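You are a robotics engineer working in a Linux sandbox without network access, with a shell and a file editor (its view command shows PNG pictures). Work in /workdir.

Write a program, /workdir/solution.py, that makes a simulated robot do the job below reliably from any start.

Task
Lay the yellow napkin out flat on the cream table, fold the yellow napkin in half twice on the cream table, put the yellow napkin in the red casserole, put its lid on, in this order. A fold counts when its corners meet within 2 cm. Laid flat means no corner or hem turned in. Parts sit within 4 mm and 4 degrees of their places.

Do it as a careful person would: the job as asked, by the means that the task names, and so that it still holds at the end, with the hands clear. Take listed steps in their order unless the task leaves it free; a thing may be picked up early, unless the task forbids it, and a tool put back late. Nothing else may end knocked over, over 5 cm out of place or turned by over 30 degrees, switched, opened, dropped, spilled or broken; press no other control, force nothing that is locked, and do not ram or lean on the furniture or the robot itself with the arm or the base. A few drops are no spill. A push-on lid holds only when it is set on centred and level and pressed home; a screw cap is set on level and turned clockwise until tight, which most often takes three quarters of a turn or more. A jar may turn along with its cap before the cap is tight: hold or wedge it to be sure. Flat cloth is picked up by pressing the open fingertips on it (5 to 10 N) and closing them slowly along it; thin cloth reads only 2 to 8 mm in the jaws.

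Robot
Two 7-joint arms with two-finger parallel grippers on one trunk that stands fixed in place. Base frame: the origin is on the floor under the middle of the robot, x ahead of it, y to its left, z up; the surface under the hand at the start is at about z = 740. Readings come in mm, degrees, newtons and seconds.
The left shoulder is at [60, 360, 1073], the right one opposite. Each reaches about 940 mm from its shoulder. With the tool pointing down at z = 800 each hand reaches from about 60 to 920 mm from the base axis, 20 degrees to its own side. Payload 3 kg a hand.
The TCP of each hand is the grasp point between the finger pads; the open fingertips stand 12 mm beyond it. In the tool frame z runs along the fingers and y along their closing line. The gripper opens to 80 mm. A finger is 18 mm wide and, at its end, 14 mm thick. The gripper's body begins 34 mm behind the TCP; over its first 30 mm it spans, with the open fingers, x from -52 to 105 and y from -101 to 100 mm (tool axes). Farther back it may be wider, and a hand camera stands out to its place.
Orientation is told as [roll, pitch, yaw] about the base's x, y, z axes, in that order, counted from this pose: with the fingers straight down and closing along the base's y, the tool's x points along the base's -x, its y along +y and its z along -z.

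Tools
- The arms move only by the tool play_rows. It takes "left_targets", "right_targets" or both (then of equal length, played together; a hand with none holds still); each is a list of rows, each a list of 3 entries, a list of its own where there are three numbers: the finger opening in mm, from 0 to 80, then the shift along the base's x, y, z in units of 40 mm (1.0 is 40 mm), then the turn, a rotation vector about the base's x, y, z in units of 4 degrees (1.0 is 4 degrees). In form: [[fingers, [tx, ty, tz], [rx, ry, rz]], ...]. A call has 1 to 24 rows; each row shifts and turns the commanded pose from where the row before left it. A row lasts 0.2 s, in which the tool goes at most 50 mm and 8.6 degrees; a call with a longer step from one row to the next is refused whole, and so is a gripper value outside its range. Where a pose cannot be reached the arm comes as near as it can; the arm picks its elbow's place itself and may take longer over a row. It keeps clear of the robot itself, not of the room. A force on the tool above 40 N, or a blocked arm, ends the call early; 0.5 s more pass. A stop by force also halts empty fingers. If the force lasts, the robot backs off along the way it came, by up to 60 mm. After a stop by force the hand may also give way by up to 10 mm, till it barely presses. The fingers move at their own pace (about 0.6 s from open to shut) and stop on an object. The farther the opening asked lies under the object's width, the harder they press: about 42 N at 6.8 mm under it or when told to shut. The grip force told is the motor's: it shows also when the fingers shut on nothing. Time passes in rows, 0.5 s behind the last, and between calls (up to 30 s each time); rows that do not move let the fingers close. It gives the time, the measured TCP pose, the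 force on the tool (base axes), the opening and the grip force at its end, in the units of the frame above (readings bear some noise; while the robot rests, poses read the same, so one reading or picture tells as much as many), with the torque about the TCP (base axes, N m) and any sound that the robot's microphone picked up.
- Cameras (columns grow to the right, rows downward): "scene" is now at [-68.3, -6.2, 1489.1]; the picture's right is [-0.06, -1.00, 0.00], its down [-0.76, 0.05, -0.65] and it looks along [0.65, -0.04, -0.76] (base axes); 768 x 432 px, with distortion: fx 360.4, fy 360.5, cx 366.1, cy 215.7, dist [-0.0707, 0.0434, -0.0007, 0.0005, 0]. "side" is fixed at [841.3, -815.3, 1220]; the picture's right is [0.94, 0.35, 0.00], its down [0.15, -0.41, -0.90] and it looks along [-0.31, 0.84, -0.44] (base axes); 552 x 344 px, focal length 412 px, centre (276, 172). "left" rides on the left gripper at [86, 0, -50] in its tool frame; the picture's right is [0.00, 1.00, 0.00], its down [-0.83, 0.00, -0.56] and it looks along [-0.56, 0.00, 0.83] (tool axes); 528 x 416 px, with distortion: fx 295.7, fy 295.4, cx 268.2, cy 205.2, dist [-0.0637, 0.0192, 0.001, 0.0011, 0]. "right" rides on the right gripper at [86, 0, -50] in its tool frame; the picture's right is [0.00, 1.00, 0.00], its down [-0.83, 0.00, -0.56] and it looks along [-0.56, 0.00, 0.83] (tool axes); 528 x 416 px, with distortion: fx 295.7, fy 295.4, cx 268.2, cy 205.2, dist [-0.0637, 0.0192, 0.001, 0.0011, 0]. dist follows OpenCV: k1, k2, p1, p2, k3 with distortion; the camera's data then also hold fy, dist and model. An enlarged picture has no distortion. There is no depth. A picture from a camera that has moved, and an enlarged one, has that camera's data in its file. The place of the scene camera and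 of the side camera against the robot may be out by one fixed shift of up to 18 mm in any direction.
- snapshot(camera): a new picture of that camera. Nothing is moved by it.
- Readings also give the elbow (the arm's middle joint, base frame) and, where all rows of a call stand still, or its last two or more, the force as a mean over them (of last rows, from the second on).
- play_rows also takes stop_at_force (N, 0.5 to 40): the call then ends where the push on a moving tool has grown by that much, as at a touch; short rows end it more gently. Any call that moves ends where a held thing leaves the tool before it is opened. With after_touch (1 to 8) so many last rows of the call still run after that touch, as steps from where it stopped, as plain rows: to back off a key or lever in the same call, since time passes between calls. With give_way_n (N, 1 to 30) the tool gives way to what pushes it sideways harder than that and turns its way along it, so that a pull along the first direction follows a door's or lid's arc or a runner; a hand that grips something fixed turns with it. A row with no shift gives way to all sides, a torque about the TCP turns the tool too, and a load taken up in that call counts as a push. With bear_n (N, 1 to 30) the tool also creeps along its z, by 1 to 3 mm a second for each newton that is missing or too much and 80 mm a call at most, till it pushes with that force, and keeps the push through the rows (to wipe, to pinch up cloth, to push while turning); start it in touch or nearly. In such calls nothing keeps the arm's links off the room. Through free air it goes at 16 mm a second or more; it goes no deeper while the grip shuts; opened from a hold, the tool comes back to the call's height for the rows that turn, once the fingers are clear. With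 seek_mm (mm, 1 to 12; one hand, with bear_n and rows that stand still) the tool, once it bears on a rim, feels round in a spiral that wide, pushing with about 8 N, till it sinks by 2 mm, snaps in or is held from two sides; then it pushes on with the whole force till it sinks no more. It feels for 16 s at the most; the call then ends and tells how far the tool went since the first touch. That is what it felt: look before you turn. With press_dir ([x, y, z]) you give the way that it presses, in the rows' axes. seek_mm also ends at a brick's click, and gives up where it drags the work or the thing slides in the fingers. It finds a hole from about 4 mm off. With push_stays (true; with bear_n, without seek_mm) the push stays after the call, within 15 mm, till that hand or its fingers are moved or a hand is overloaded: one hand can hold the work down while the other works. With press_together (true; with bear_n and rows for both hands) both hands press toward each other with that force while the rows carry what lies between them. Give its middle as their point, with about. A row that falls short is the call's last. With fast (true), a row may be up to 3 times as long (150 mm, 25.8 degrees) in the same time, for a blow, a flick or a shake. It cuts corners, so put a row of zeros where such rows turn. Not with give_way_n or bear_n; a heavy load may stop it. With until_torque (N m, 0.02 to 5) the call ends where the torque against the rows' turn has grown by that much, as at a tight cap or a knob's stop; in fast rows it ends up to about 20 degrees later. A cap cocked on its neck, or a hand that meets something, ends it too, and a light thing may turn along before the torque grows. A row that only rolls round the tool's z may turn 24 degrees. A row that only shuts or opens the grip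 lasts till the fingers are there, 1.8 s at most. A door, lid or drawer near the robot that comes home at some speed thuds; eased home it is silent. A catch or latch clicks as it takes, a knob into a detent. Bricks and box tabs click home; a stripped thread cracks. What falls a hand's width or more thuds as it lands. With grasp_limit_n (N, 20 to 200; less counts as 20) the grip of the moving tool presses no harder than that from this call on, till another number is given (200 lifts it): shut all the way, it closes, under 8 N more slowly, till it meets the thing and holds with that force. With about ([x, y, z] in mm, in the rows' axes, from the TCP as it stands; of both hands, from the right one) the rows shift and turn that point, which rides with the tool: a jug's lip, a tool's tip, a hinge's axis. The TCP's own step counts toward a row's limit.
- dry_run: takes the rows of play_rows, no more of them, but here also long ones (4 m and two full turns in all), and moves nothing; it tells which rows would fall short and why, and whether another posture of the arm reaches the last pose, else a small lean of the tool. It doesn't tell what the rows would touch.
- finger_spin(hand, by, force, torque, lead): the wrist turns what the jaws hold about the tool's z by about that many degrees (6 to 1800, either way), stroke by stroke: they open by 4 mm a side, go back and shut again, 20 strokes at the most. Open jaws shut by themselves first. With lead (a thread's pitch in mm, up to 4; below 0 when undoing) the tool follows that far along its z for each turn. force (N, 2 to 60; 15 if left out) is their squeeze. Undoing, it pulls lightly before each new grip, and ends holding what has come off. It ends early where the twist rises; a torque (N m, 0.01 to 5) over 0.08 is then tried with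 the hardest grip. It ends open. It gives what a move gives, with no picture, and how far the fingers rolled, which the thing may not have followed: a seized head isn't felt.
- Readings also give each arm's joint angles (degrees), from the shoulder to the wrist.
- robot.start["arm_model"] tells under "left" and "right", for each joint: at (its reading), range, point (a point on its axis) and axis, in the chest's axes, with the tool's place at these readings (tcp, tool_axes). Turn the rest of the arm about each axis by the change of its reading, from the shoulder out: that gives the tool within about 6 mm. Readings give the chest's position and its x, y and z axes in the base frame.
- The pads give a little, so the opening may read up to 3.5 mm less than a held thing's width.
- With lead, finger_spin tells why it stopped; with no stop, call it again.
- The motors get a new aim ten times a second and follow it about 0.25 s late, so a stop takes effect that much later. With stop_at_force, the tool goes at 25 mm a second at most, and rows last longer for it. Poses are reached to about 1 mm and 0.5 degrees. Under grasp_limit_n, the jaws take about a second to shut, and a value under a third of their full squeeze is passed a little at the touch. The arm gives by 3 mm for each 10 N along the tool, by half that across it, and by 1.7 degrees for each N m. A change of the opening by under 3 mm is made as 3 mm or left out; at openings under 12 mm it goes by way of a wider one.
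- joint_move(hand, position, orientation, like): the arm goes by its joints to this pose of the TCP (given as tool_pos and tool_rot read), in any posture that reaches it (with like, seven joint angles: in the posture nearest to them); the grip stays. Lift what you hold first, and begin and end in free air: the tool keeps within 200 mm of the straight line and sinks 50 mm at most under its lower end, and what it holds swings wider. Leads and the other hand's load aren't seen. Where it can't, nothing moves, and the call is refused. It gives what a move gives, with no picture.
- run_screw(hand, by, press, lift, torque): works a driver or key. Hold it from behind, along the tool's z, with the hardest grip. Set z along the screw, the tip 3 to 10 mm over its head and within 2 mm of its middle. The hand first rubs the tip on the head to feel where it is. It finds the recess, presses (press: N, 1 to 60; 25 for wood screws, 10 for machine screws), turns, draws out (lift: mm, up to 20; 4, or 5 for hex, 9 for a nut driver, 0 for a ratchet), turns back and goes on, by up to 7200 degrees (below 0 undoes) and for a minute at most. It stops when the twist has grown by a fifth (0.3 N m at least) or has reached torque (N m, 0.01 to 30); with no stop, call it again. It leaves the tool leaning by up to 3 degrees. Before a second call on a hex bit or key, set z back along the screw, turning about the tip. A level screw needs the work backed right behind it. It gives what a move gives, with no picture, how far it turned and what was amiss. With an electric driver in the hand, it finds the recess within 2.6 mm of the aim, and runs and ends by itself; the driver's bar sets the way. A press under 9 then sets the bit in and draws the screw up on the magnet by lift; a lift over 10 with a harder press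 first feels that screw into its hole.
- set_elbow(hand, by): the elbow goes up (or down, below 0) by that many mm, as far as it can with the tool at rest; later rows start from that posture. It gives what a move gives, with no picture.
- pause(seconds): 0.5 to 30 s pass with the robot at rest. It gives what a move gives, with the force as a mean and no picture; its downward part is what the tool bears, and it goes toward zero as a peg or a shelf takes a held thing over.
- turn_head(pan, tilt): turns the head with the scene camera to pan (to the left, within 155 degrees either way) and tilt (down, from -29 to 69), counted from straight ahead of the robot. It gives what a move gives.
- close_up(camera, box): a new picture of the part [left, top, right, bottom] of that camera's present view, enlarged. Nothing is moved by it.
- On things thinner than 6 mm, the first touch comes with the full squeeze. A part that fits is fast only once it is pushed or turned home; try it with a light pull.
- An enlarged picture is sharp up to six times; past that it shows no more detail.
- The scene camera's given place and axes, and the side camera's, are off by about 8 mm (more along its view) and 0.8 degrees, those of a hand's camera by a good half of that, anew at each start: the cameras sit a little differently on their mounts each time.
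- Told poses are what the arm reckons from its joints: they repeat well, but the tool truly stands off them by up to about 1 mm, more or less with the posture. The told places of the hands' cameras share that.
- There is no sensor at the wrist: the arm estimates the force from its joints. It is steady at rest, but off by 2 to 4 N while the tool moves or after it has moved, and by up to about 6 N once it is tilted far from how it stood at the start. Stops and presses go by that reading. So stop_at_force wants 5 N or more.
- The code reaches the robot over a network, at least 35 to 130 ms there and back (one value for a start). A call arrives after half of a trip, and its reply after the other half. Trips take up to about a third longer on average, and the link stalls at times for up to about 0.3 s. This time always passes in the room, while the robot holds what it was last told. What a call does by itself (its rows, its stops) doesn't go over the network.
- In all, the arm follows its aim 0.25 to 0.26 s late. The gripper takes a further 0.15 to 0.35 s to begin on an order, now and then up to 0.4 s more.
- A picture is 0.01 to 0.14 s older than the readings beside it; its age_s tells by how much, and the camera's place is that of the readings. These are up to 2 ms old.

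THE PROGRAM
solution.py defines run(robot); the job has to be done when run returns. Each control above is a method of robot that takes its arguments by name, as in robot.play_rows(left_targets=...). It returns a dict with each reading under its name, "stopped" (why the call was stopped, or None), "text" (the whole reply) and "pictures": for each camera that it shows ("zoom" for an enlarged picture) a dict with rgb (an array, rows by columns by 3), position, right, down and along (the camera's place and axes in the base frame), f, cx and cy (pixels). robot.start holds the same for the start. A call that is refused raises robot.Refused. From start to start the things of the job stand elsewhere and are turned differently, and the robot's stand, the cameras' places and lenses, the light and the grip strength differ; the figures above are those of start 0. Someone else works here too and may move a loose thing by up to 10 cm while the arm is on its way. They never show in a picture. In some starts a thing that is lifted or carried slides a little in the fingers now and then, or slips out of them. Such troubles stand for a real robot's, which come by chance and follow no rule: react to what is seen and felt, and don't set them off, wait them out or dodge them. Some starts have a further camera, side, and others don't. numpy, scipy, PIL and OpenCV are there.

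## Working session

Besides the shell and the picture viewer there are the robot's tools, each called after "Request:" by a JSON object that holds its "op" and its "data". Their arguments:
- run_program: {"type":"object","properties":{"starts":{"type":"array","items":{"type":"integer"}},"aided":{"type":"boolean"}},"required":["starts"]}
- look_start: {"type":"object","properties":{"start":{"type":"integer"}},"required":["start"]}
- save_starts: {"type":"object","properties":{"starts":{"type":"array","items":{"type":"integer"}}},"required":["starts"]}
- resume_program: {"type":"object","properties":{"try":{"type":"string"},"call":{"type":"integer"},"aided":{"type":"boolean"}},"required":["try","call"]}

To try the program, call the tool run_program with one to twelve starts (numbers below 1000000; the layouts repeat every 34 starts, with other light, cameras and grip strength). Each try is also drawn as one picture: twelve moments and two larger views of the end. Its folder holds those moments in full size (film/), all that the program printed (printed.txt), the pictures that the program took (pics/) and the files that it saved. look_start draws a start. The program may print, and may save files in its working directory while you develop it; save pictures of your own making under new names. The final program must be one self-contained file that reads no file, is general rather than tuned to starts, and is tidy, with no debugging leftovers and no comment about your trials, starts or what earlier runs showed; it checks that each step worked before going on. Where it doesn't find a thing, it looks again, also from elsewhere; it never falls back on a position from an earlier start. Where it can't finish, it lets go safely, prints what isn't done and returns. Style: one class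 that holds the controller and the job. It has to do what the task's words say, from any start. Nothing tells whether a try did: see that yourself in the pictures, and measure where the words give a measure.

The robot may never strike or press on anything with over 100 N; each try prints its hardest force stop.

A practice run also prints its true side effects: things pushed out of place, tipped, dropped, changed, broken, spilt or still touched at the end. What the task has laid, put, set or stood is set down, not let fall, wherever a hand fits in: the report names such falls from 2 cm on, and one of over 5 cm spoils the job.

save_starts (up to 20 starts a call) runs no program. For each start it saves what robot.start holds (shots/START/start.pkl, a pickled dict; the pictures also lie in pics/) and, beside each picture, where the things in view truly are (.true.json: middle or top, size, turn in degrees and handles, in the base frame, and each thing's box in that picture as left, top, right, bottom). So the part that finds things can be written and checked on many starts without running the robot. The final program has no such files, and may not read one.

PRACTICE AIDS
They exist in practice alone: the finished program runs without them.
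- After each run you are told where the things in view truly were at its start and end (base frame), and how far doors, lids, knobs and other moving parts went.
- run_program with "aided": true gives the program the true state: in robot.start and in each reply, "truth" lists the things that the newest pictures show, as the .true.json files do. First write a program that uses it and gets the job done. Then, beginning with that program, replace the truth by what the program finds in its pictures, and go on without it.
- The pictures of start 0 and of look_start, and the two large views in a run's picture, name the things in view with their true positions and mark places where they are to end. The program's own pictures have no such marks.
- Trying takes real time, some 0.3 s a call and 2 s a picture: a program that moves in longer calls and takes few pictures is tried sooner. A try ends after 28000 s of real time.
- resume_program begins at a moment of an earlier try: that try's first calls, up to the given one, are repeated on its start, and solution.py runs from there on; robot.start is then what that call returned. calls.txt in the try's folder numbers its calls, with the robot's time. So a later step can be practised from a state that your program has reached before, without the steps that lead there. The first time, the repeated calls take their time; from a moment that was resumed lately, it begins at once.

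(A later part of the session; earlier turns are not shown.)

```bash
cd /workdir && sed -n 294,452p src/b_job.py
```

```text
            if on_table or not self.holds_cloth(hand) or self.holds_cloth(OTHER[hand]):
                with suppress(*self.troubles):
                    self.grip([hand], [max(40, self.opening[hand])] * 2)
                    self.go(hand, (here - 50 * axis,))
        self.park(*[hand for hand in HANDS if not self.holds_cloth(hand)])
        for hand in HANDS:
            if self.holds_cloth(hand):
                with suppress(*self.troubles):
                    self.lay_down(hand)
                self.park(hand)

    # ------------------------------------------------------------ laying the napkin flat

    def spots_to_pinch(self, view, outline):
        """(merit, point, yaw) of places to pinch: near the napkin's corners and, failing those, anywhere on it."""
        def covered(points):
            return bool((sample(view, "yellow", np.array([points])) > 0.2).all())

        def fits(point, yaw):
            body = point + level_grid(np.linspace(-105, 52, 8), np.linspace(-101, 101, 9), 0) @ turned(yaw).as_matrix().T
            return point[0] > self.edge + 20 and off_square(body, self.pot, self.pot_yaw, RIM_HALF + 20).min() > 0

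        on_table = [(2 * (corner["real"] > REAL) + corner["real"] / 4 + min(corner["straight"][across], 100) / 400,
                     corner["point"] + 22 * corner[along] + 33 * corner[across], bearing(corner[along]))
                    for corner in outline_corners(view, outline)
                    for along, across in (("back", "onward"), ("onward", "back"))]
        middle = box_around(outline)[0]
        on_table += [(-2, point, yaw) for point in outline[::25] * 0.6 + middle * 0.4 for yaw in (0, 90)
                     if covered([point + 24 * way * heading(yaw + 90) for way in (-1, 1)])]
        spots = [spot for spot in on_table if fits(spot[1], spot[2]) and fits(spot[1], spot[2] + 180)]
        for yaw in self.pot_yaw + np.array([0, 90, 180, 270]):
            for along in range(-60, 61, 20):
                point = self.pot + RIM_HALF * heading(yaw) + along * heading(yaw + 90)
                if covered([point + shift * heading(yaw + 90) for shift in (-32, 0, 32)]):
                    spots.append((-4, point, yaw))
        return spots + [(-6, at(self.pot, POT_FLOOR_Z + 2), self.pot_yaw + 45)] * covered([at(self.pot, POT_FLOOR_Z)])

    def pick_up(self):
        """Pinches up the napkin, by a corner if it shows one; gives the hand that holds it."""
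        missed = []
        for attempt in range(9):
            choices = [(merit + (hand == "right") - point[0] / 1000 - sum(span(point, old) < 25 for old in missed),
                        hand, point, wrap(yaw, 180, bearing(point - SHOULDER[hand])))
                       for merit, point, yaw in self.spots_to_pinch(*self.see_napkin(420))
                       for hand in HANDS if level_tips(hand, point, yaw) is not None]
            if not choices:
                raise RuntimeError("no hand can get at the napkin")
            _, hand, point, yaw = max(choices, key=lambda choice: choice[0])
            self.park(OTHER[hand])
            with suppress(*self.troubles):
                if not self.pinch({hand: (point, yaw)}, 48, 7 + attempt % 3, feel=True):
                    return hand
            self.let_go()
            missed.append(point)
        raise RuntimeError("the napkin could not be pinched up")

    def take_hanging_tip(self, holder, twist):
        """One hand lets the napkin hang and the other takes its lowest tip; gives the length between.
        After a miss the napkin is turned. Its tip is best taken edge-on, where it is hard to see,
        so the last sighting is turned along with it."""
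        taker, here = OTHER[holder], self.position(holder)
        hook, level = sided(holder, 520, 60, 1310), turned(-90 * SIDE[taker]) * turned(0, -80)
        self.park(taker)
        self.go(holder, (at(here, max(830, here[2])),), ([520, here[1] * 0.7, max(1150, here[2])],))
        self.move({holder: [(hook, turned()), (None,)],
                   taker: [(sided(taker, 520, 480, 1050), turned(-45 * SIDE[taker]), 80),
                           (sided(taker, 600, 260, 990), level)]})
        self.take_posture(holder, hook.tolist(), HOOK_POSTURE[holder])
        offset = None
        for attempt in range(6):
            turn = turned(40 * SIDE[holder] * ((2 * attempt + twist) % 3))
            self.move({holder: [(None, turn)], taker: [(sided(taker, 610, 170, 980), level, 80)]})
            self.wait(2)
            views = []
            for x in (610, 530, 450):
                self.go(taker, (sided(taker, x, 170, 980),))
                views.append(self.picture(taker))
            self.check_holding(holder)
            if (tip := hanging_tip(views, hook)) is not None:
                offset = turn.inv().apply(tip - hook)
            if offset is None:
                continue
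            spot = hook + turn.apply(offset) + (22 + 2 * attempt) * UP + 9 * fingers(level)
            self.go(taker, (spot - 80 * fingers(level),), (spot,), step=30)
            self.grip([taker], [0, 0])
            if self.holds_cloth(taker):
                return float(np.linalg.norm(offset)) - 2 * attempt
            self.go(taker, (None, None, 80), (spot - 120 * fingers(level),))
        raise RuntimeError("the hanging napkin's tip could not be taken")

    def hand_over(self, holder, length):
        """Leaves the napkin to the hand that took its tip, so that it unfolds as it hangs anew."""
        taker = OTHER[holder]
        self.move({taker: [(sided(taker, 500, 60, 1170), turned(-90 * SIDE[taker]) * turned(0, -45))],
                   holder: [(sided(taker, 500, 60 - 0.85 * length, 1190), turned())]}, step=30)
        self.grip([holder], [50] * 3)
        self.move({taker: [(sided(taker, 500, 120, 1220), turned(-90 * SIDE[taker]))],
                   holder: [(self.position(holder) + sided(holder, 0, 80, 30),)]}, step=30)
        self.check_holding(taker)
        return taker

    def lay_triangle(self, holder, width):
        """Lays the napkin down from two opposite corners, so that a third one points away; gives that one."""
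        taker, x, y = OTHER[holder], self.edge + 80, self.line
        self.move({holder: [(sided(holder, 500, 90, 1220),)],
                   taker: [([500, self.position(taker)[1] + 150 * SIDE[taker], 1030],
                            turned(-90 * SIDE[taker]) * turned(0, -45))]}, step=35)
        way = [(x + 275, 1060), (x + 265, 1010), (x + 190, 940), (x + 50, 790), (x, TABLE_Z + 24)]
        aside = Rotation.from_euler("x", 16, degrees=True) * turned(30)
        self.move({"left": [([480, 40 + width / 2, 1100], turned(-90))] + [([a, y + width, z],) for a, z in way],
                   "right": [([480, 40 - width / 2, 1100], aside)] + [([a, y, z],) for a, z in way]}, step=35)
        self.check_holding("right")
        self.grip(["left"], [36, 36])
        self.napkin = np.array([x + 80, y + 190, CLOTH_Z])
        view = self.look("left", self.napkin, 380)
        outline, _ = napkin_outline(view)
        held = self.position("right")
        for corner in [] if outline is None else outline_corners(view, outline):
            hem = corner["point"] - held
            if corner["real"] > REAL and 205 < span(corner["point"], held) < 320 \
                    and hem[0] > 100 and hem @ corner["back"] < -200:
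                return corner
        return None

    def spread(self, corner):
        """Holds the napkin by one hem and, if it hangs as a whole sheet, lays it down so that the pinched
        corners hang over the table's edge. Else it is left to the right hand."""
        spot = corner["point"] + 22 * corner["back"] + 33 * corner["onward"]
        if not self.pinch_up("left", spot, wrap(bearing(corner["back"]), 360, -90)):
            return False
        y, far = self.line, max(540.0, self.edge + 260)
        self.move({"left": [(at(spot, 850),), ([450, y + 215, 1050], turned(-90))],
                   "right": [(self.position("right") + 90 * UP,), ([450, y, 1050], turned(90))]}, step=30)
        width = self.pull_taut(50, 6, 2)

        def station(x, z, lean):
            aside = Rotation.from_euler("x", -30 * lean, degrees=True)
            return {"left": ([x, y + width, z], aside * turned(-90, 20 * lean)),
                    "right": ([x, y, z], turned(90, 30 * lean))}

        self.carry([station(far, 1040, 0)])
        self.wait(1)
        sheet = np.stack(np.broadcast_arrays(far, np.arange(y - 70, y + 330, 4), np.arange(720, 1080, 4)[:, None]), axis=-1)
        if 16 * (sample(self.glance(15), "yellow", sheet) > 0.16).sum() < 0.64 * NAPKIN ** 2:
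            self.carry([station(far - 40, 1150, 0)])
            self.grip(["left"], [50] * 3)
            self.go("left", (self.position("left") + [0, 90, 30],))
            return False
        self.carry([station(far - 10, 1000, 0), station(far - 90, 915, 0), station(self.edge + 88, 820, 0.6),
                    station(self.edge + 14, 778, 1)], step=20)
        self.grip(HANDS, [30, 50, 50])
        self.move({hand: [(self.position(hand) + [-25, 0, 15],), (self.position(hand) + [-10, 0, 70],),
                          (self.position(hand) + [170, 0, 160],)] for hand in HANDS})
        self.napkin = np.array([self.edge + 90, y + 120, CLOTH_Z])
        self.park("right")
        return True

    def draw_in(self):
        """Presses on the two far corners and draws the overhanging hem on to the table."""
```

```bash
cd /workdir && cat src/a_head.py
```

```text
"""Lay the napkin flat, fold it twice, put it in the casserole and put the lid on."""
import re
from contextlib import suppress
from itertools import combinations

import cv2
import numpy as np
from scipy.ndimage import binary_fill_holes, gaussian_filter1d, maximum_filter1d
from scipy.optimize import least_squares
from scipy.spatial.transform import Rotation

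# The things, in mm.
TABLE_Z = 740.0
TABLE_NOSE = 5.0
CLOTH_Z = TABLE_Z + 2
NAPKIN = 290.0
FIRST_STRIPE = 27.0
REAL = 0.56
POT_FLOOR_Z = TABLE_Z + 8
RIM_Z = TABLE_Z + 70
RIM_HALF = 108.0
LID_HALF = 111.0
LID_PLATE = 15.0
LID_GRIP = 17.0
LID_SINK = 9.0
KNOB = 38.0

# The robot, in mm.
HANDS = ("left", "right")
OTHER = {"left": "right", "right": "left"}
SIDE = {"left": 1, "right": -1}
SHOULDER = {"left": np.array([60.0, 360.0, 1073.0]), "right": np.array([60.0, -360.0, 1073.0])}
PARK = {"left": np.array([430.0, 590.0, 1060.0]), "right": np.array([430.0, -480.0, 1060.0])}
PARK_POSTURE = {"left": (12, -18, 18, 139, 7, 60, 28), "right": (-2, -28, -15, 148, -8, 60, -11)}
HOOK_POSTURE = {"left": (-23, 2, -10, 81, 0, 97, -33), "right": (23, 2, 10, 81, 0, 97, 33)}
CAMERA_OFFSET = np.array([-86.0, 0.0, 50.0])
CLEAR_VIEW_LEAN = 26.0
FINGERTIP = 12.0
UP = np.array([0.0, 0.0, 1.0])

# The second fold is made at this y, from an end that hangs this far over the table's edge.
FOLDING_LANE = 680.0
OVERHANG = 32.5

STEPS = ("laying the napkin flat", "the first fold", "the second fold", "putting it in the casserole", "the lid")


# ---------------------------------------------------------------- geometry

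def at(point, z):
    return np.array([point[0], point[1], z], float)


def sided(hand, x, y, z):
    """The point with its y counted toward the hand's own side."""
    return np.array([x, y * SIDE[hand], z], float)


def heading(degrees):
    return np.array([np.cos(np.radians(degrees)), np.sin(np.radians(degrees)), 0.0])


def bearing(vector):
    return float(np.degrees(np.arctan2(vector[1], vector[0])))


def span(a, b):
    """Distance between two points as seen from above."""
    return float(np.hypot(a[0] - b[0], a[1] - b[1]))


def wrap(degrees, period=360.0, middle=0.0):
    return (degrees - middle + period / 2) % period - period / 2 + middle


def turned(yaw=0.0, tilt=0.0):
    """Fingers down and turned by yaw; a positive tilt then leans the wrist forward."""
    return Rotation.from_euler("zy", [yaw, tilt], degrees=True)


def lean_and_yaw(rotation):
    """Splits the rotation into a yaw, in degrees, and the lean that follows it."""
    lean = Rotation.from_rotvec(np.cross(UP, rotation.apply(UP)))
    return lean, bearing((lean.inv() * rotation).apply(heading(0)))


def fingers(rotation):
    return rotation.apply(-UP)


def stretch(hand, point, rotation):
    """Distance from the shoulder to the wrist joint, at most 720 mm."""
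    axis = fingers(rotation)
    arm = SHOULDER[hand] - (np.asarray(point, float) - 207 * axis)
    along = arm @ axis
    return float(np.hypot(np.linalg.norm(arm - along * axis) - 88, along))


def within_reach(hand, point, rotation):
    """The rotation, with the wrist leaned toward the shoulder as far as the reach calls for."""
    axis = heading(bearing(np.asarray(point, float) - SHOULDER[hand]) - 90)
    for lean in range(46):
        leaned = Rotation.from_rotvec(lean * axis, degrees=True) * rotation
        if stretch(hand, point, leaned) < 700:
            break
    return leaned


def level_tips(hand, point, yaw):
    """Fingers down at that yaw and leaned about their closing line as far as the reach calls for,
    so that both tips touch the table alike; None if no such lean will do."""
    leaned = (turned(yaw) * turned(0, tilt) for tilt in sorted(range(-20, 21, 2), key=abs))
    return next((rotation for rotation in leaned if 310 < stretch(hand, point + 20 * UP, rotation) < 692), None)


# ---------------------------------------------------------------- pictures

def remounted(view, mount):
    """The view with its camera shifted (mm) and turned (degrees) in its own axes."""
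    axes = np.array([view["right"], view["down"], view["along"]], float)
    turn = Rotation.from_rotvec(mount[3:], degrees=True).as_matrix()
    return dict(view, eye=np.array(view["position"], float) + mount[:3] @ axes, axes=turn.T @ axes)


def lens(view):
    matrix = np.array([[view["f"], 0, view["cx"]], [0, view.get("fy", view["f"]), view["cy"]], [0, 0, 1]], float)
    return matrix, np.array(view.get("dist", np.zeros(5)), float)


def project(view, points):
    matrix, (k1, k2, p1, p2, k3) = lens(view)
    local = (np.asarray(points, float) - view["eye"]) @ view["axes"].T
    x, y = (np.clip(local[..., i] / np.maximum(local[..., 2], 1e-3), -3, 3) for i in (0, 1))
    r2 = x * x + y * y
    radial = 1 + r2 * (k1 + r2 * (k2 + r2 * k3))
    x, y = x * radial + 2 * p1 * x * y + p2 * (r2 + 2 * x * x), y * radial + p1 * (r2 + 2 * y * y) + 2 * p2 * x * y
    return np.stack([x, y, np.ones_like(x)], axis=-1) @ matrix[:2].T


def rays(view, pixels):
    flat = cv2.undistortPoints(np.asarray(pixels, float).reshape(-1, 1, 2), *lens(view))[:, 0]
    return np.c_[flat, np.ones(len(flat))] @ view["axes"]


def on_plane(view, pixels, z):
    """Where the pixels' rays meet the level plane at height z."""
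    ray = rays(view, pixels)
    return view["eye"] + ray * (z - view["eye"][2]) / np.minimum(ray[:, 2:], -1e-3)


def sample(view, channel, points):
    """The channel's values at a grid of points in space; NaN outside the picture."""
    pixels = project(view, points).astype(np.float32)
    return cv2.remap(view[channel], pixels[..., 0], pixels[..., 1], cv2.INTER_LINEAR,
                     borderMode=cv2.BORDER_CONSTANT, borderValue=np.nan)


def with_colours(picture):
    """The picture with its brightness and its shares of yellow and red, which shadows hardly change."""
    red, green, blue = cv2.split(cv2.GaussianBlur(picture["rgb"].astype(np.float32), (0, 0), 0.7))
    light = red + green + blue + 20
    return dict(picture, light=light, yellow=(green - blue) / light, red=(red - 2 * green + blue) / light)


def blobs(mask, least):
    """The mask's connected parts of at least that many pixels, the largest first."""
    count, labels, stats, _ = cv2.connectedComponentsWithStats(mask.astype(np.uint8))
    order = sorted(range(1, count), key=lambda i: -stats[i, cv2.CC_STAT_AREA])
    return [labels == i for i in order if stats[i, cv2.CC_STAT_AREA] >= least]


def border(mask):
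    contours, _ = cv2.findContours(mask.astype(np.uint8), cv2.RETR_EXTERNAL, cv2.CHAIN_APPROX_NONE)
    return max(contours, key=len)[:, 0].astype(float)


def box_around(points):
    """Middle, the two side lengths and the first side's bearing of the smallest level box."""
    middle, sides, angle = cv2.minAreaRect(np.ascontiguousarray(points[:, :2], np.float32))
    return at(middle, points[:, 2].mean()), np.array(sides), angle


def level_grid(xs, ys, z):
    return np.stack(np.broadcast_arrays(xs[:, None], ys[None, :], z), axis=-1)


def square_sides(middle, yaw, half, along, across):
    """Points along the four sides of a level square, each with a row of points across its side."""
    grid = [middle + along[:, None, None] * heading(yaw + 90 * k + 90)
            + (half + across)[None, :, None] * heading(yaw + 90 * k) for k in range(4)]
    return np.concatenate(grid)


def off_square(points, middle, yaw, half):
    """How far outside the level square's nearest side each point lies."""
    local = (points - middle) @ np.array([heading(yaw), heading(yaw + 90)]).T
    return np.abs(local).max(axis=-1) - half


# ---------------------------------------------------------------- casserole, lid and table

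def seek_square(view, z, hollow):
    """Middle and yaw of a red square at height z, a rim if hollow and else a plate; None if there is none."""
    grid = level_grid(np.arange(100, 1150, 4.0), np.arange(-900, 1300, 4.0), z)
    red = np.clip(np.nan_to_num(sample(view, "red", grid)) / 0.25, 0, 1)
    window = level_grid(*[np.arange(-192, 193, 4.0)] * 2, 0)
    best = (0.3 if hollow else 0.55, None)
    for yaw in range(-42, 48, 6):
        out = off_square(window, np.zeros(3), yaw, RIM_HALF)
        plus, minus = (abs(out) < 5, out < -15) if hollow else ((out > -40) & (out < -4), (out > 10) & (out < 25))
        score = cv2.filter2D(red, -1, plus / plus.sum() - minus / minus.sum(), borderType=cv2.BORDER_CONSTANT)
        if score.max() > best[0]:
            best = (score.max(), (grid.reshape(-1, 3)[score.argmax()], float(yaw)))
    return best[1]


def seek_rim(view):
    return seek_square(view, RIM_Z, hollow=True)


def rim_pixels(view, middle, yaw, reach):
    """Pixels on the middle line of the casserole's narrow red rim, sought near the given square."""
    across = np.arange(-reach, reach + 0.1, 0.5)
    grid = square_sides(middle, yaw, RIM_HALF, np.arange(-84.0, 85.0, 3.0), across)
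    profile = np.nan_to_num(sample(view, "red", grid), nan=1.0)
    peak = profile.max(axis=1, keepdims=True)
    band = np.maximum(profile - 0.5 * peak, 0)
    good = (peak[:, 0] > 0.12) & (band[:, [0, -1]].max(axis=1) == 0) & ((band > 0).sum(axis=1) < 18)
    if good.sum() < 60:
        return None
    weight = band[good] / band[good].sum(axis=1, keepdims=True)
    return project(view, (grid[good] * weight[..., None]).sum(axis=1))


def fit_rim(sightings, middle, yaw, free_mount):
    """The rim's middle and yaw that fit the (view, pixels) pairs, the camera's mount and the misfit."""
    def misfit(guess):
        mount = guess[3:] if free_mount else None
        errors = [off_square(on_plane(remounted(view, mount) if free_mount else view, pixels, RIM_Z),
                             at(guess, RIM_Z), guess[2], RIM_HALF) for view, pixels in sightings]
        return np.concatenate(errors + [guess[3:6] / 4.0, guess[6:] / 0.4])

    start = np.r_[middle[:2], yaw, np.zeros(6 if free_mount else 0)]
    fit = least_squares(misfit, least_squares(misfit, start).x, loss="soft_l1", f_scale=0.5)
    return at(fit.x, RIM_Z), fit.x[2], fit.x[3:], float(np.percentile(np.abs(fit.fun), 80))


def find_rim(view):
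    """The rim's middle, its yaw and its pixels; None if the view does not show it clearly."""
    square, pixels = seek_rim(view), None
    for reach in (16, 11):
        pixels = square and rim_pixels(view, *square, reach)
        square = None if pixels is None else fit_rim([(view, pixels)], *square, free_mount=False)[:2]
    return square and (*square, pixels)


def lid_edge_pixels(view, middle, turn, reach):
    """Pixels on the lid's outline, sought near the square with that middle and rotation."""
    across = np.arange(-reach, reach + 0.1, 0.5)
    flat = square_sides(np.zeros(3), 0, LID_HALF, np.arange(-88.0, 89.0, 3.0), across)
    grid = middle + flat @ turn.as_matrix().T
    profile = sample(view, "red", grid)
    inner, outer = profile[:, :6].mean(axis=1), profile[:, -6:].mean(axis=1)
    good = np.nan_to_num(inner - outer) > 0.08
    good &= np.nan_to_num(outer, nan=1.0) < 0.06
    if good.sum() < 70:
        return None
    share = (profile[good] > ((inner + outer)[good] / 2)[:, None]).mean(axis=1)
    return project(view, grid[good, 0] + (grid[good, -1] - grid[good, 0]) * share[:, None])


def fit_lid(view, middle, yaw):
    """The middle of the lid's plate and its rotation, or None where the outline does not fit."""
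    def pose(guess):
        return guess[:3], Rotation.from_rotvec(np.r_[guess[4:], 0], degrees=True) * turned(guess[3])

    def misfit(guess, ray):
        place, turn = pose(guess)
        normal = turn.apply(UP)
        hits = view["eye"] + ray * ((place - view["eye"]) @ normal / (ray @ normal))[:, None]
        return np.r_[off_square(turn.inv().apply(hits - place), np.zeros(3), 0, LID_HALF), guess[4:] / 3]

    guess = np.r_[middle, yaw, 0, 0]
    for reach in (30, 14, 7):
        pixels = lid_edge_pixels(view, *pose(guess), reach)
        if pixels is None:
            return None
        fit = least_squares(misfit, guess, args=(rays(view, pixels),), loss="soft_l1", f_scale=0.7)
        guess = fit.x
    return pose(guess) if np.percentile(np.abs(fit.fun), 70) < 1.5 else None


def table_edge(view, y):
    """The x of the table's near edge around that y: the strongest long step from dark to bright."""
    xs = np.arange(100, 600, 0.5)
    light = sample(view, "light", level_grid(xs, np.arange(y - 160, y + 160, 4.0), TABLE_Z))
    step = np.median(np.nan_to_num(gaussian_filter1d(light, 3, axis=0, order=1)), axis=1)
    return float(xs[step.argmax()]) + TABLE_NOSE if step.max() > 0.012 * np.nanpercentile(light, 90) else None


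# ---------------------------------------------------------------- the napkin

def napkin_mask(view, zoom=1):
    """The largest yellow patch, with its stripes and sheen filled in; None if there is none."""
    yellow = cv2.resize(view["yellow"], None, fx=zoom, fy=zoom, interpolation=cv2.INTER_LINEAR)
    mask = yellow > np.clip(np.median(yellow[yellow < 0.17]) + 0.085, 0.15, 0.19)
    mask = cv2.morphologyEx(mask.astype(np.uint8), cv2.MORPH_CLOSE, np.ones((2 * zoom + 1,) * 2))
    for part in blobs(mask, 150 * zoom ** 2):
        if np.percentile(yellow[part], 80) > 0.2:
            return binary_fill_holes(part)
    return None


def napkin_outline(view, z=CLOTH_Z):
    """The napkin's outline, anticlockwise in steps of 1 mm, and whether the picture shows all of it."""
    mask = napkin_mask(view, 2)
    if mask is None:
        return None, False
    pixels = border(mask)
    whole = pixels.min() > 2 and (pixels.max(axis=0) < np.array(mask.shape[::-1]) - 3).all()
    points = gaussian_filter1d(on_plane(view, (pixels - 0.5) / 2, z), 1.5, axis=0, mode="wrap")
    if cv2.contourArea(points[:, :2].astype(np.float32), oriented=True) < 0:
        points = points[::-1]
    closed = np.r_[points, points[:1]]
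    run = np.r_[0, np.cumsum(np.linalg.norm(np.diff(closed, axis=0), axis=1))]
    return np.stack([np.interp(np.arange(run[-1]), run, column) for column in closed.T], axis=1), bool(whole)


def area(outline):
    return cv2.contourArea(outline[:, :2].astype(np.float32))


def line_through(points):
    """A point on the best line through the points, and its direction from the first toward the last."""
    middle = points.mean(axis=0)
    direction = np.linalg.svd(points - middle, full_matrices=False)[2][0]
    return middle, direction * np.sign(direction @ (points[-1] - points[0]))


def stripe_corner(view, point, onward, back, reach):
    """Where, within reach of the point, the uppermost layer's corner lies by the crossing of its
    first two stripes, which run along the given edges; and how well the stripes match, up to 1."""
    offsets = np.arange(9.0 - reach, 54.0 + reach)
    stripe = np.exp(-0.5 * ((offsets[reach:-reach] - FIRST_STRIPE) / 4) ** 2).astype(np.float32)
    patch = sample(view, "red", point + offsets[:, None, None] * onward + offsets[None, :, None] * back)
    match = cv2.matchTemplate(np.nan_to_num(patch), stripe[:, None] + stripe[None, :], cv2.TM_CCOEFF_NORMED)
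    i, j = np.unravel_index(match.argmax(), match.shape)
    return point + (i - reach) * onward + (j - reach) * back, float(match.max())


def outline_corners(view, outline):
    """The outline's corners. The edge "onward" runs on anticlockwise and "back" runs back; "straight" tells
    how far each does. "real" is high at one of the napkin's own corners lying flat, by its stripes,
    and low where a fold or a tuck makes the corner."""
    count = len(outline)
    ahead, behind = np.roll(outline, -25, axis=0) - outline, outline - np.roll(outline, 25, axis=0)
    bend = np.degrees(np.arctan2(np.cross(behind, ahead)[:, 2], (behind * ahead).sum(axis=1)))
    corners = []
    for i in np.flatnonzero((bend > 45) & (bend == maximum_filter1d(bend, 41, mode="wrap"))):
        runs = [outline[(i + way * np.arange(8, count)) % count] for way in (1, -1)]
        (first, onward), (second, back) = (line_through(run[:40]) for run in runs)
        opening = np.degrees(np.arccos(np.clip(onward @ back, -1, 1)))
        if not 25 < opening < 150:
            continue
        point = first + onward * np.cross(second - first, back)[2] / np.cross(onward, back)[2]
        _, match = stripe_corner(view, point, onward, back, 4)
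        blunt = np.linalg.norm(outline - point, axis=1).min()
        real = match - max(0, abs(opening - 90) - 12) / 40 - max(0, blunt - 4) / 15
        straight = {name: np.argmax(np.abs(np.cross(run - point, edge)[:, 2]) > 6)
                    for name, run, edge in zip(("onward", "back"), runs, (onward, back))}
        corners.append({"point": point, "onward": onward, "back": back, "straight": straight, "real": real})
    return corners


def flat_corners(view, outline):
    """The four corners, anticlockwise from the near right one, if the napkin lies flat; else None."""
    corners = [corner for corner in outline_corners(view, outline) if corner["real"] > REAL]
    if len(corners) != 4 or area(outline) < 0.93 * NAPKIN ** 2:
        return None
    points = np.array([corner["point"] for corner in corners])
    points = np.roll(points, -np.argmin(points[:, 0] + points[:, 1]), axis=0)
    sides = np.linalg.norm(points - np.roll(points, 1, axis=0), axis=1)
    skew = span(points[0], points[2]) - span(points[1], points[3])
    return points if np.abs(sides - NAPKIN - 4).max() < 16 and abs(skew) < 30 else None


def box_corners(outline, yaw):
    """The corners of a roughly rectangular outline whose first side runs along about that yaw,
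    anticlockwise, from the lines along its four sides; and the bearing of the first side."""
    middle, _, angle = box_around(outline)
    yaw = wrap(angle, 90, yaw)
    starts = [int(np.argmax((outline - middle) @ heading(yaw - 135 + 90 * k))) for k in range(4)]
    corners = []
    for i in starts:
        (first, onward), (second, back) = (line_through(outline[(i + way * np.arange(12, 70)) % len(outline)])
                                           for way in (1, -1))
        crossing = np.cross(onward, back)[2]
        point = first + onward * np.cross(second - first, back)[2] / crossing if crossing > 0.7 else outline[i]
        corners.append(point)
    return np.array(corners), yaw


def folded_to(outline, corners, sides):
    """Whether the outline fills the box with these corners, and the box's sides stay in the (least, most) ranges.
    A fold that misses its edge makes a side longer."""
    lengths = np.linalg.norm(corners - np.roll(corners, -1, axis=0), axis=1)
    return abs(area(outline) / area(corners) - 1) < 0.08 and all(a < n < b for n, (a, b) in zip(lengths, sides))


def lowest_ray(view):
    """The ray to the lowest point of the hanging napkin; None if it is not in the picture."""
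    mask = napkin_mask(view)
    if mask is None:
        return None
    pixels = border(mask)
    ray = rays(view, pixels)
    ray /= np.linalg.norm(ray, axis=1, keepdims=True)
    lowest = np.argmin(ray[:, 2])
    inside = pixels[lowest].min() > 2 and (pixels[lowest] < np.array(mask.shape[::-1]) - 3).all()
    return ray[lowest] if inside else None


def meeting_point(eyes, directions):
    """The point nearest to all the rays, and how far it is from the farthest."""
    across = [np.eye(3) - np.outer(direction, direction) for direction in directions]
    point = np.linalg.solve(sum(across), sum(a @ eye for a, eye in zip(across, eyes)))
    return point, max(np.linalg.norm(a @ (point - eye)) for a, eye in zip(across, eyes))


def hanging_tip(views, hook):
    """The lowest point under the hook on which all views or, as a tip seen edge-on is lost, two agree."""
    sightings = [(view["eye"], ray) for view in views if (ray := lowest_ray(view)) is not None]
    for count, tolerance in ((3, 2.5), (2, 4.0)):
        meetings = [meeting_point(*zip(*chosen)) for chosen in combinations(sightings, count)]
        tips = [tip for tip, miss in meetings if miss < tolerance and span(tip, hook) < 150 and tip[2] < hook[2] - 130]
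        if tips:
            return min(tips, key=lambda tip: tip[2])
    return None
```

```bash
cd /workdir && cat src/dev.py; cat tools/build.sh; cat tools/f2.sh; cat exp/f2.py; cat exp/f3.py; ls; ls tools exp
```

```text
# ================================================================ development only
import pickle, traceback, sys, builtins
np.set_printoptions(precision=1, suppress=True, linewidth=200)
_log = open('log.txt', 'w')
def print(*a): builtins.print(*a, file=_log, flush=True)
class Spy:
    def __init__(s, robot): s.r = robot; s.start = robot.start; s.Refused = robot.Refused; s.truth = {}; s.t = 0; s.n = 0; s.keep(robot.start)
    def keep(s, o):
        t = o.get('truth')
        if t: s.truth.update({x['name']: x for x in (t['things'] if isinstance(t, dict) else t)})
        s.t = o.get('t', s.t)
    def __getattr__(s, name):
        def call(**k):
            o = getattr(s.r, name)(**k); s.n += 1; s.keep(o)
            if o.get('stopped') and 'stop_at_force' not in k: print('STOP', s.n, round(s.t), o['stopped'][:150])
            if name != 'dry_run' and 'short by' in o.get('text', ''): print('SHORT', s.n, [l for l in o['text'].split('\n') if 'short by' in l][0][-110:], np.round(o['left_joint angles']), np.round(o['right_joint angles']))
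            return o
        return call
def _oc(job):
    n = job.robot.truth.get('yellow napkin')
    return None if n is None else np.array(n['own_corners'], float)
def _state(job):
    n = job.robot.truth.get('yellow napkin')
    if n is None: return ''
    oc = _oc(job); D = np.linalg.norm(oc[:, None] - oc[None], axis=2)
    return f"open {n['lies_open']} top {n['top_z']:.0f} pair {np.sort(D + 999 * np.eye(4), 1)[:, 0].max():.0f} all {D.max():.0f} oc {oc.astype(int).tolist()}"
class Dev(NapkinJob):
    k = 0
    def picture(s, camera):
        v = super().picture(camera); s.k += 1
        f = sys._getframe(1); names = []
        while f and len(names) < 8:
            if f.f_code.co_name not in ('look', 'wrapped', 'see_napkin', 'see_folded', 'glance', '<listcomp>', 'picture'): names.append(f.f_code.co_name)
            f = f.f_back
        tag = names[0]
        if tag == 'sight_rim' and names[1] == 'stow': tag = 'inpot'
        if tag != 'sight_rim' or SAVE_ALL:
            pickle.dump(({a: b for a, b in v.items() if a not in ('light', 'yellow', 'red')}, list(s.robot.truth.values())), open(f'v{s.k:02d}_{tag}_{camera}.pkl', 'wb'))
        if tag not in ('sight_rim', 'search', 'survey', 'see_lid') and not (tag == 'take_hanging_tip' and abs(v['eye'][0] - 450) > 30): print(f'  pic {s.k} call {s.robot.n} {tag}', _state(s))
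        return v
_bc = box_corners
def box_corners(outline, yaw):
    c, y = _bc(outline, yaw); print('  box', c[:, :2].round().astype(int).tolist(), np.linalg.norm(c - np.roll(c, -1, 0), axis=1).round(), round(area(outline) / area(c), 3)); return c, y
def _wrap(name):
    inner = getattr(NapkinJob, name)
    def wrapped(s, *a, **k):
        try: r = inner(s, *a, **k)
        except Exception as e:
            if not getattr(e, 'seen', 0): print('FAIL', name, s.robot.n, round(s.robot.t), repr(e)[:160]); e.seen = 1
            raise
        extra = ''
        if name in ('calibrate', 'survey'): extra = f"pot {s.pot} {s.pot_yaw:.1f} true {s.robot.truth.get('hot box', {}).get('top')} edge {s.edge} mount {s.mount[a[0]] if a else ''}"
        if name in ('pinch', 'take_overhang', 'take_hanging_tip', 'pull_taut'): extra = f"gaps {s.gap('left')} {s.gap('right')} L {s.position('left')} R {s.position('right')}"
        if name == 'find_lid': extra = f"{s.lid} {r[1].as_euler('zyx', degrees=True)} true { {k: v for k, v in s.robot.truth.get('red casserole lid', {}).items() if k in ('centre', 'yaw', 'tilt')} } pot {s.pot} {s.pot_yaw:.1f} {s.robot.truth.get('red casserole', {}).get('centre')}"
        if name == 'release_lid': extra = f'{s.position(a[0])}'
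        if name in JOINTS: extra += f" q {np.round(s.reading['left_joint angles']).astype(int).tolist()} {np.round(s.reading['right_joint angles']).astype(int).tolist()}"
        if name == 'survey': print('STATE', repr(dict(mount={k: v.round(3).tolist() for k, v in s.mount.items()}, pot=s.pot.round(2).tolist(), pot_yaw=round(float(s.pot_yaw), 2), edge=float(s.edge), line=float(s.line), head_error=s.head_error.round(1).tolist())))
        print(name, s.robot.n, round(s.robot.t), '' if r is None or isinstance(r, (dict, tuple, np.ndarray)) else r, extra)
        return r
    setattr(Dev, name, wrapped)
for _n in 'calibrate survey lay_down let_go pinch pull_taut take_overhang take_hanging_tip pick_up hand_over find_lid lay_triangle spread draw_in lay_flat first_fold second_fold stow release_lid put_lid_on'.split():
    if hasattr(NapkinJob, _n): _wrap(_n)
SAVE_ALL = False
JOINTS = ('take_hanging_tip', 'spread', 'first_fold', 'second_fold', 'stow')
def restore(job, st):
    job.mount = {k: np.array(v) for k, v in st['mount'].items()}; job.pot = np.array(st['pot']); job.pot_yaw = st['pot_yaw']; job.edge = st['edge']; job.line = st['line']; job.head_error = np.array(st.get('head_error', [0, 0, 0.]))
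    if 'left_tool_pos' not in job.reading: job.wait(0.5)
    for h in HANDS: job.opening[h] = 0.0 if job.reading[h + '_grasp_force'] > 5 else min(80.0, float(round(job.gap(h))))
    print('STATE', st)
def peek(job, tag, cam='scene'):
    o = job.robot.snapshot(camera=cam); oc = _oc(job); D = np.linalg.norm(oc[:, None] - oc[None], axis=2)
    print('  peek', job.robot.n, tag, 'all', int(D.max()), 'L', job.position('left').round(), round(job.gap('left'), 1), 'oc0', oc[0].astype(int).tolist(), 'rel', (oc[1:] - oc[0]).astype(int).tolist())
def trace(job, name):
    inner, play = getattr(job, name), job.play
    def spy(*a, **k):
        r = play(*a, **k); peek(job, name); return r
    def traced(*a):
        job.play = spy
        try: return inner(*a)
        finally: job.play = play
    setattr(job, name, traced)
def start_no():
    import os
    m = re.search(r'start(\d+)', os.getcwd()); print('cwd', os.getcwd())
    return int(m[1]) if m else int(np.random.default_rng().integers(1000))
def run(robot):
    job = Dev(Spy(robot))
    try: DEV(job)
    except Exception: print('EXC', traceback.format_exc()[-600:])
def DEV(job): job.run()
#!/bin/bash
cd /workdir
if [ "$1" = final ]; then cat src/a_head.py src/b_job.py > solution.py; else (cat src/a_head.py src/b_job.py src/dev.py; echo "$1") > solution.py; fi
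python3 -c "import ast;ast.parse(open('solution.py').read())"
#!/bin/bash
for d in $(ls -d /workdir/runs/$1* | sort -V); do echo == ${d##*_}; grep -E -A2 "pic.*(second_fold|inpot${2:+|$2})|FAIL|overhang " $d/log.txt | grep -E "pic.*(second_fold|inpot${2:+|$2})|box|FAIL|tops|overhang" | sed 's/np.float64//g; s/, /,/g; s/ call [0-9]*//; s/open [0-9.]* //; s/ L \[.*//; s/\([0-9]\.[0-9]\)[0-9]\{5,\}/\1/g' | cut -c1-150; done
def peek(job, tag):
    job.robot.snapshot(camera='scene'); n = job.robot.truth['yellow napkin']; oc = _oc(job)
    print('  peek', tag, 'L', job.position('left').round(), round(job.gap('left'), 1), 'top', n['top_z'], oc.astype(int).tolist())
def DEV(s):
    restore(s, STATES[start_no()])
    s.napkin = np.array([s.edge + 125, FOLDING_LANE, CLOTH_Z])
    near, far, _, _ = box_corners(s.see_napkin(350)[1], 0)[0]
    trace(s, 'second_fold')
    s.second_fold(near, far, s.edge + 300 - far[0])
def peek(job, tag):
    job.robot.snapshot(camera='scene'); n = job.robot.truth['yellow napkin']; oc = _oc(job)
    print('  peek', tag, 'L', job.position('left').round(), round(job.gap('left'), 1), 'top', n['top_z'], (oc - [*oc[0][:2], 740]).astype(int).tolist(), 'D', int(np.linalg.norm(oc[:, None] - oc[None], axis=2).max()))
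def rel(s, tag, rows, pre=None):
    restore(s, STATES[start_no()])
    if pre: s.go('left', (s.position('left') + pre,), step=6)
    p, r = s.position('left'), s.rotation('left')
    s.opening['left'] = rows[-1][0]
    s.play({'left': [(p + [dx, 0, dz], r, float(g)) for g, dx, dz in rows]})
    s.go('left', (s.position('left') + 60 * UP,), step=15); peek(s, tag)
exp
pics
runs
shots
solution.py
src
start0
tools
view
exp:
a_head_084.py
a_head_093.py
b_job_073.py
b_job_084.py
b_job_093.py
b_job_100.py
cmp_real.py
e1.py
e10.py
e11.py
e12.py
e13.py
e14.py
e15.py
e16.py
e17.py
e18.py
e19.py
e2.py
e20.py
e21.py
e22.py
e23.py
e24.py
e25.py
e26.py
e27.py
e28.py
e29.py
e3.py
e30.py
e31.py
e32.py
e33.py
e34.py
e35.py
e36.py
e37.py
e4.py
e5.py
e6.py
e7.py
e8.py
e9.py
f2.py
f3.py
fall.py
final_096.py
lib.py
paths.py
states100.py
states103.py
states97.py
stow_e.py
t2.py
topc.py

tools:
build.sh
cell.py
crop.py
ed.py
f2.sh
fl.sh
geo.py
hang.py
kin.py
lg.sh
mk.sh
mont.py
orth.py
pv.py
rep.sh
rv.sh
s.sh
st.sh
states.py
sum.sh
t_cal.py
tips.py
```

```bash
cd /workdir && ls runs | tail -40; for r in 104 105 106 107 108; do for d in runs/${r}_*; do echo == $d; grep -E "peek|box|tops|FAIL" $d/log.txt | cut -c1-200; done; done
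```

```text
100_start138
100_start139
100_start140
100_start141
100_start142
100_start143
100_start144
100_start145
100_start146
100_start147
100_start148
100_start149
101_start138
102_start143
103_start132
103_start138
103_start140
103_start141
103_start142
103_start144
103_start150
103_start151
103_start152
103_start153
103_start154
103_start155
104_start144
105_start150
106_start150
107_start144
108_start141
109_start150
110_start141
111_start141
112_start141
113_start141
114_start141
115_start141
116_start141
117_start141
== runs/104_start144
== runs/105_start150
== runs/106_start150
== runs/107_start144
== runs/108_start141
  box [[241, 614], [519, 612], [515, 760], [244, 762]] [278. 148. 271. 148.] 0.986
  peek second_fold L [243. 676. 731.] 79.9 top 755.0 [[517, 612, 743], [512, 614, 743], [227, 616, 725], [230, 611, 721]]
  peek second_fold L [240. 676. 772.] 55.9 top 755.0 [[517, 612, 743], [512, 614, 743], [222, 618, 736], [222, 616, 731]]
  peek second_fold L [232. 675. 746.] 2.6 top 756.0 [[517, 612, 743], [512, 614, 743], [222, 615, 740], [222, 615, 736]]
  peek second_fold L [474. 673. 773.] 2.4 top 783.0 [[517, 612, 743], [512, 614, 743], [490, 617, 778], [478, 612, 781]]
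  peek second_fold L [474. 673. 772.] 70.3 top 761.0 [[517, 612, 741], [512, 614, 742], [513, 615, 742], [506, 608, 744]]
  peek second_fold L [473. 674. 832.] 70.3 top 761.0 [[517, 612, 741], [512, 614, 742], [513, 615, 742], [506, 608, 744]]
  peek second_fold L [504. 681. 939.] 79.9 top 761.0 [[517, 612, 741], [512, 614, 742], [513, 615, 742], [506, 608, 744]]
  box [[370, 602], [518, 607], [520, 763], [367, 758]] [148. 155. 153. 156.] 0.96
  tops [13]
```

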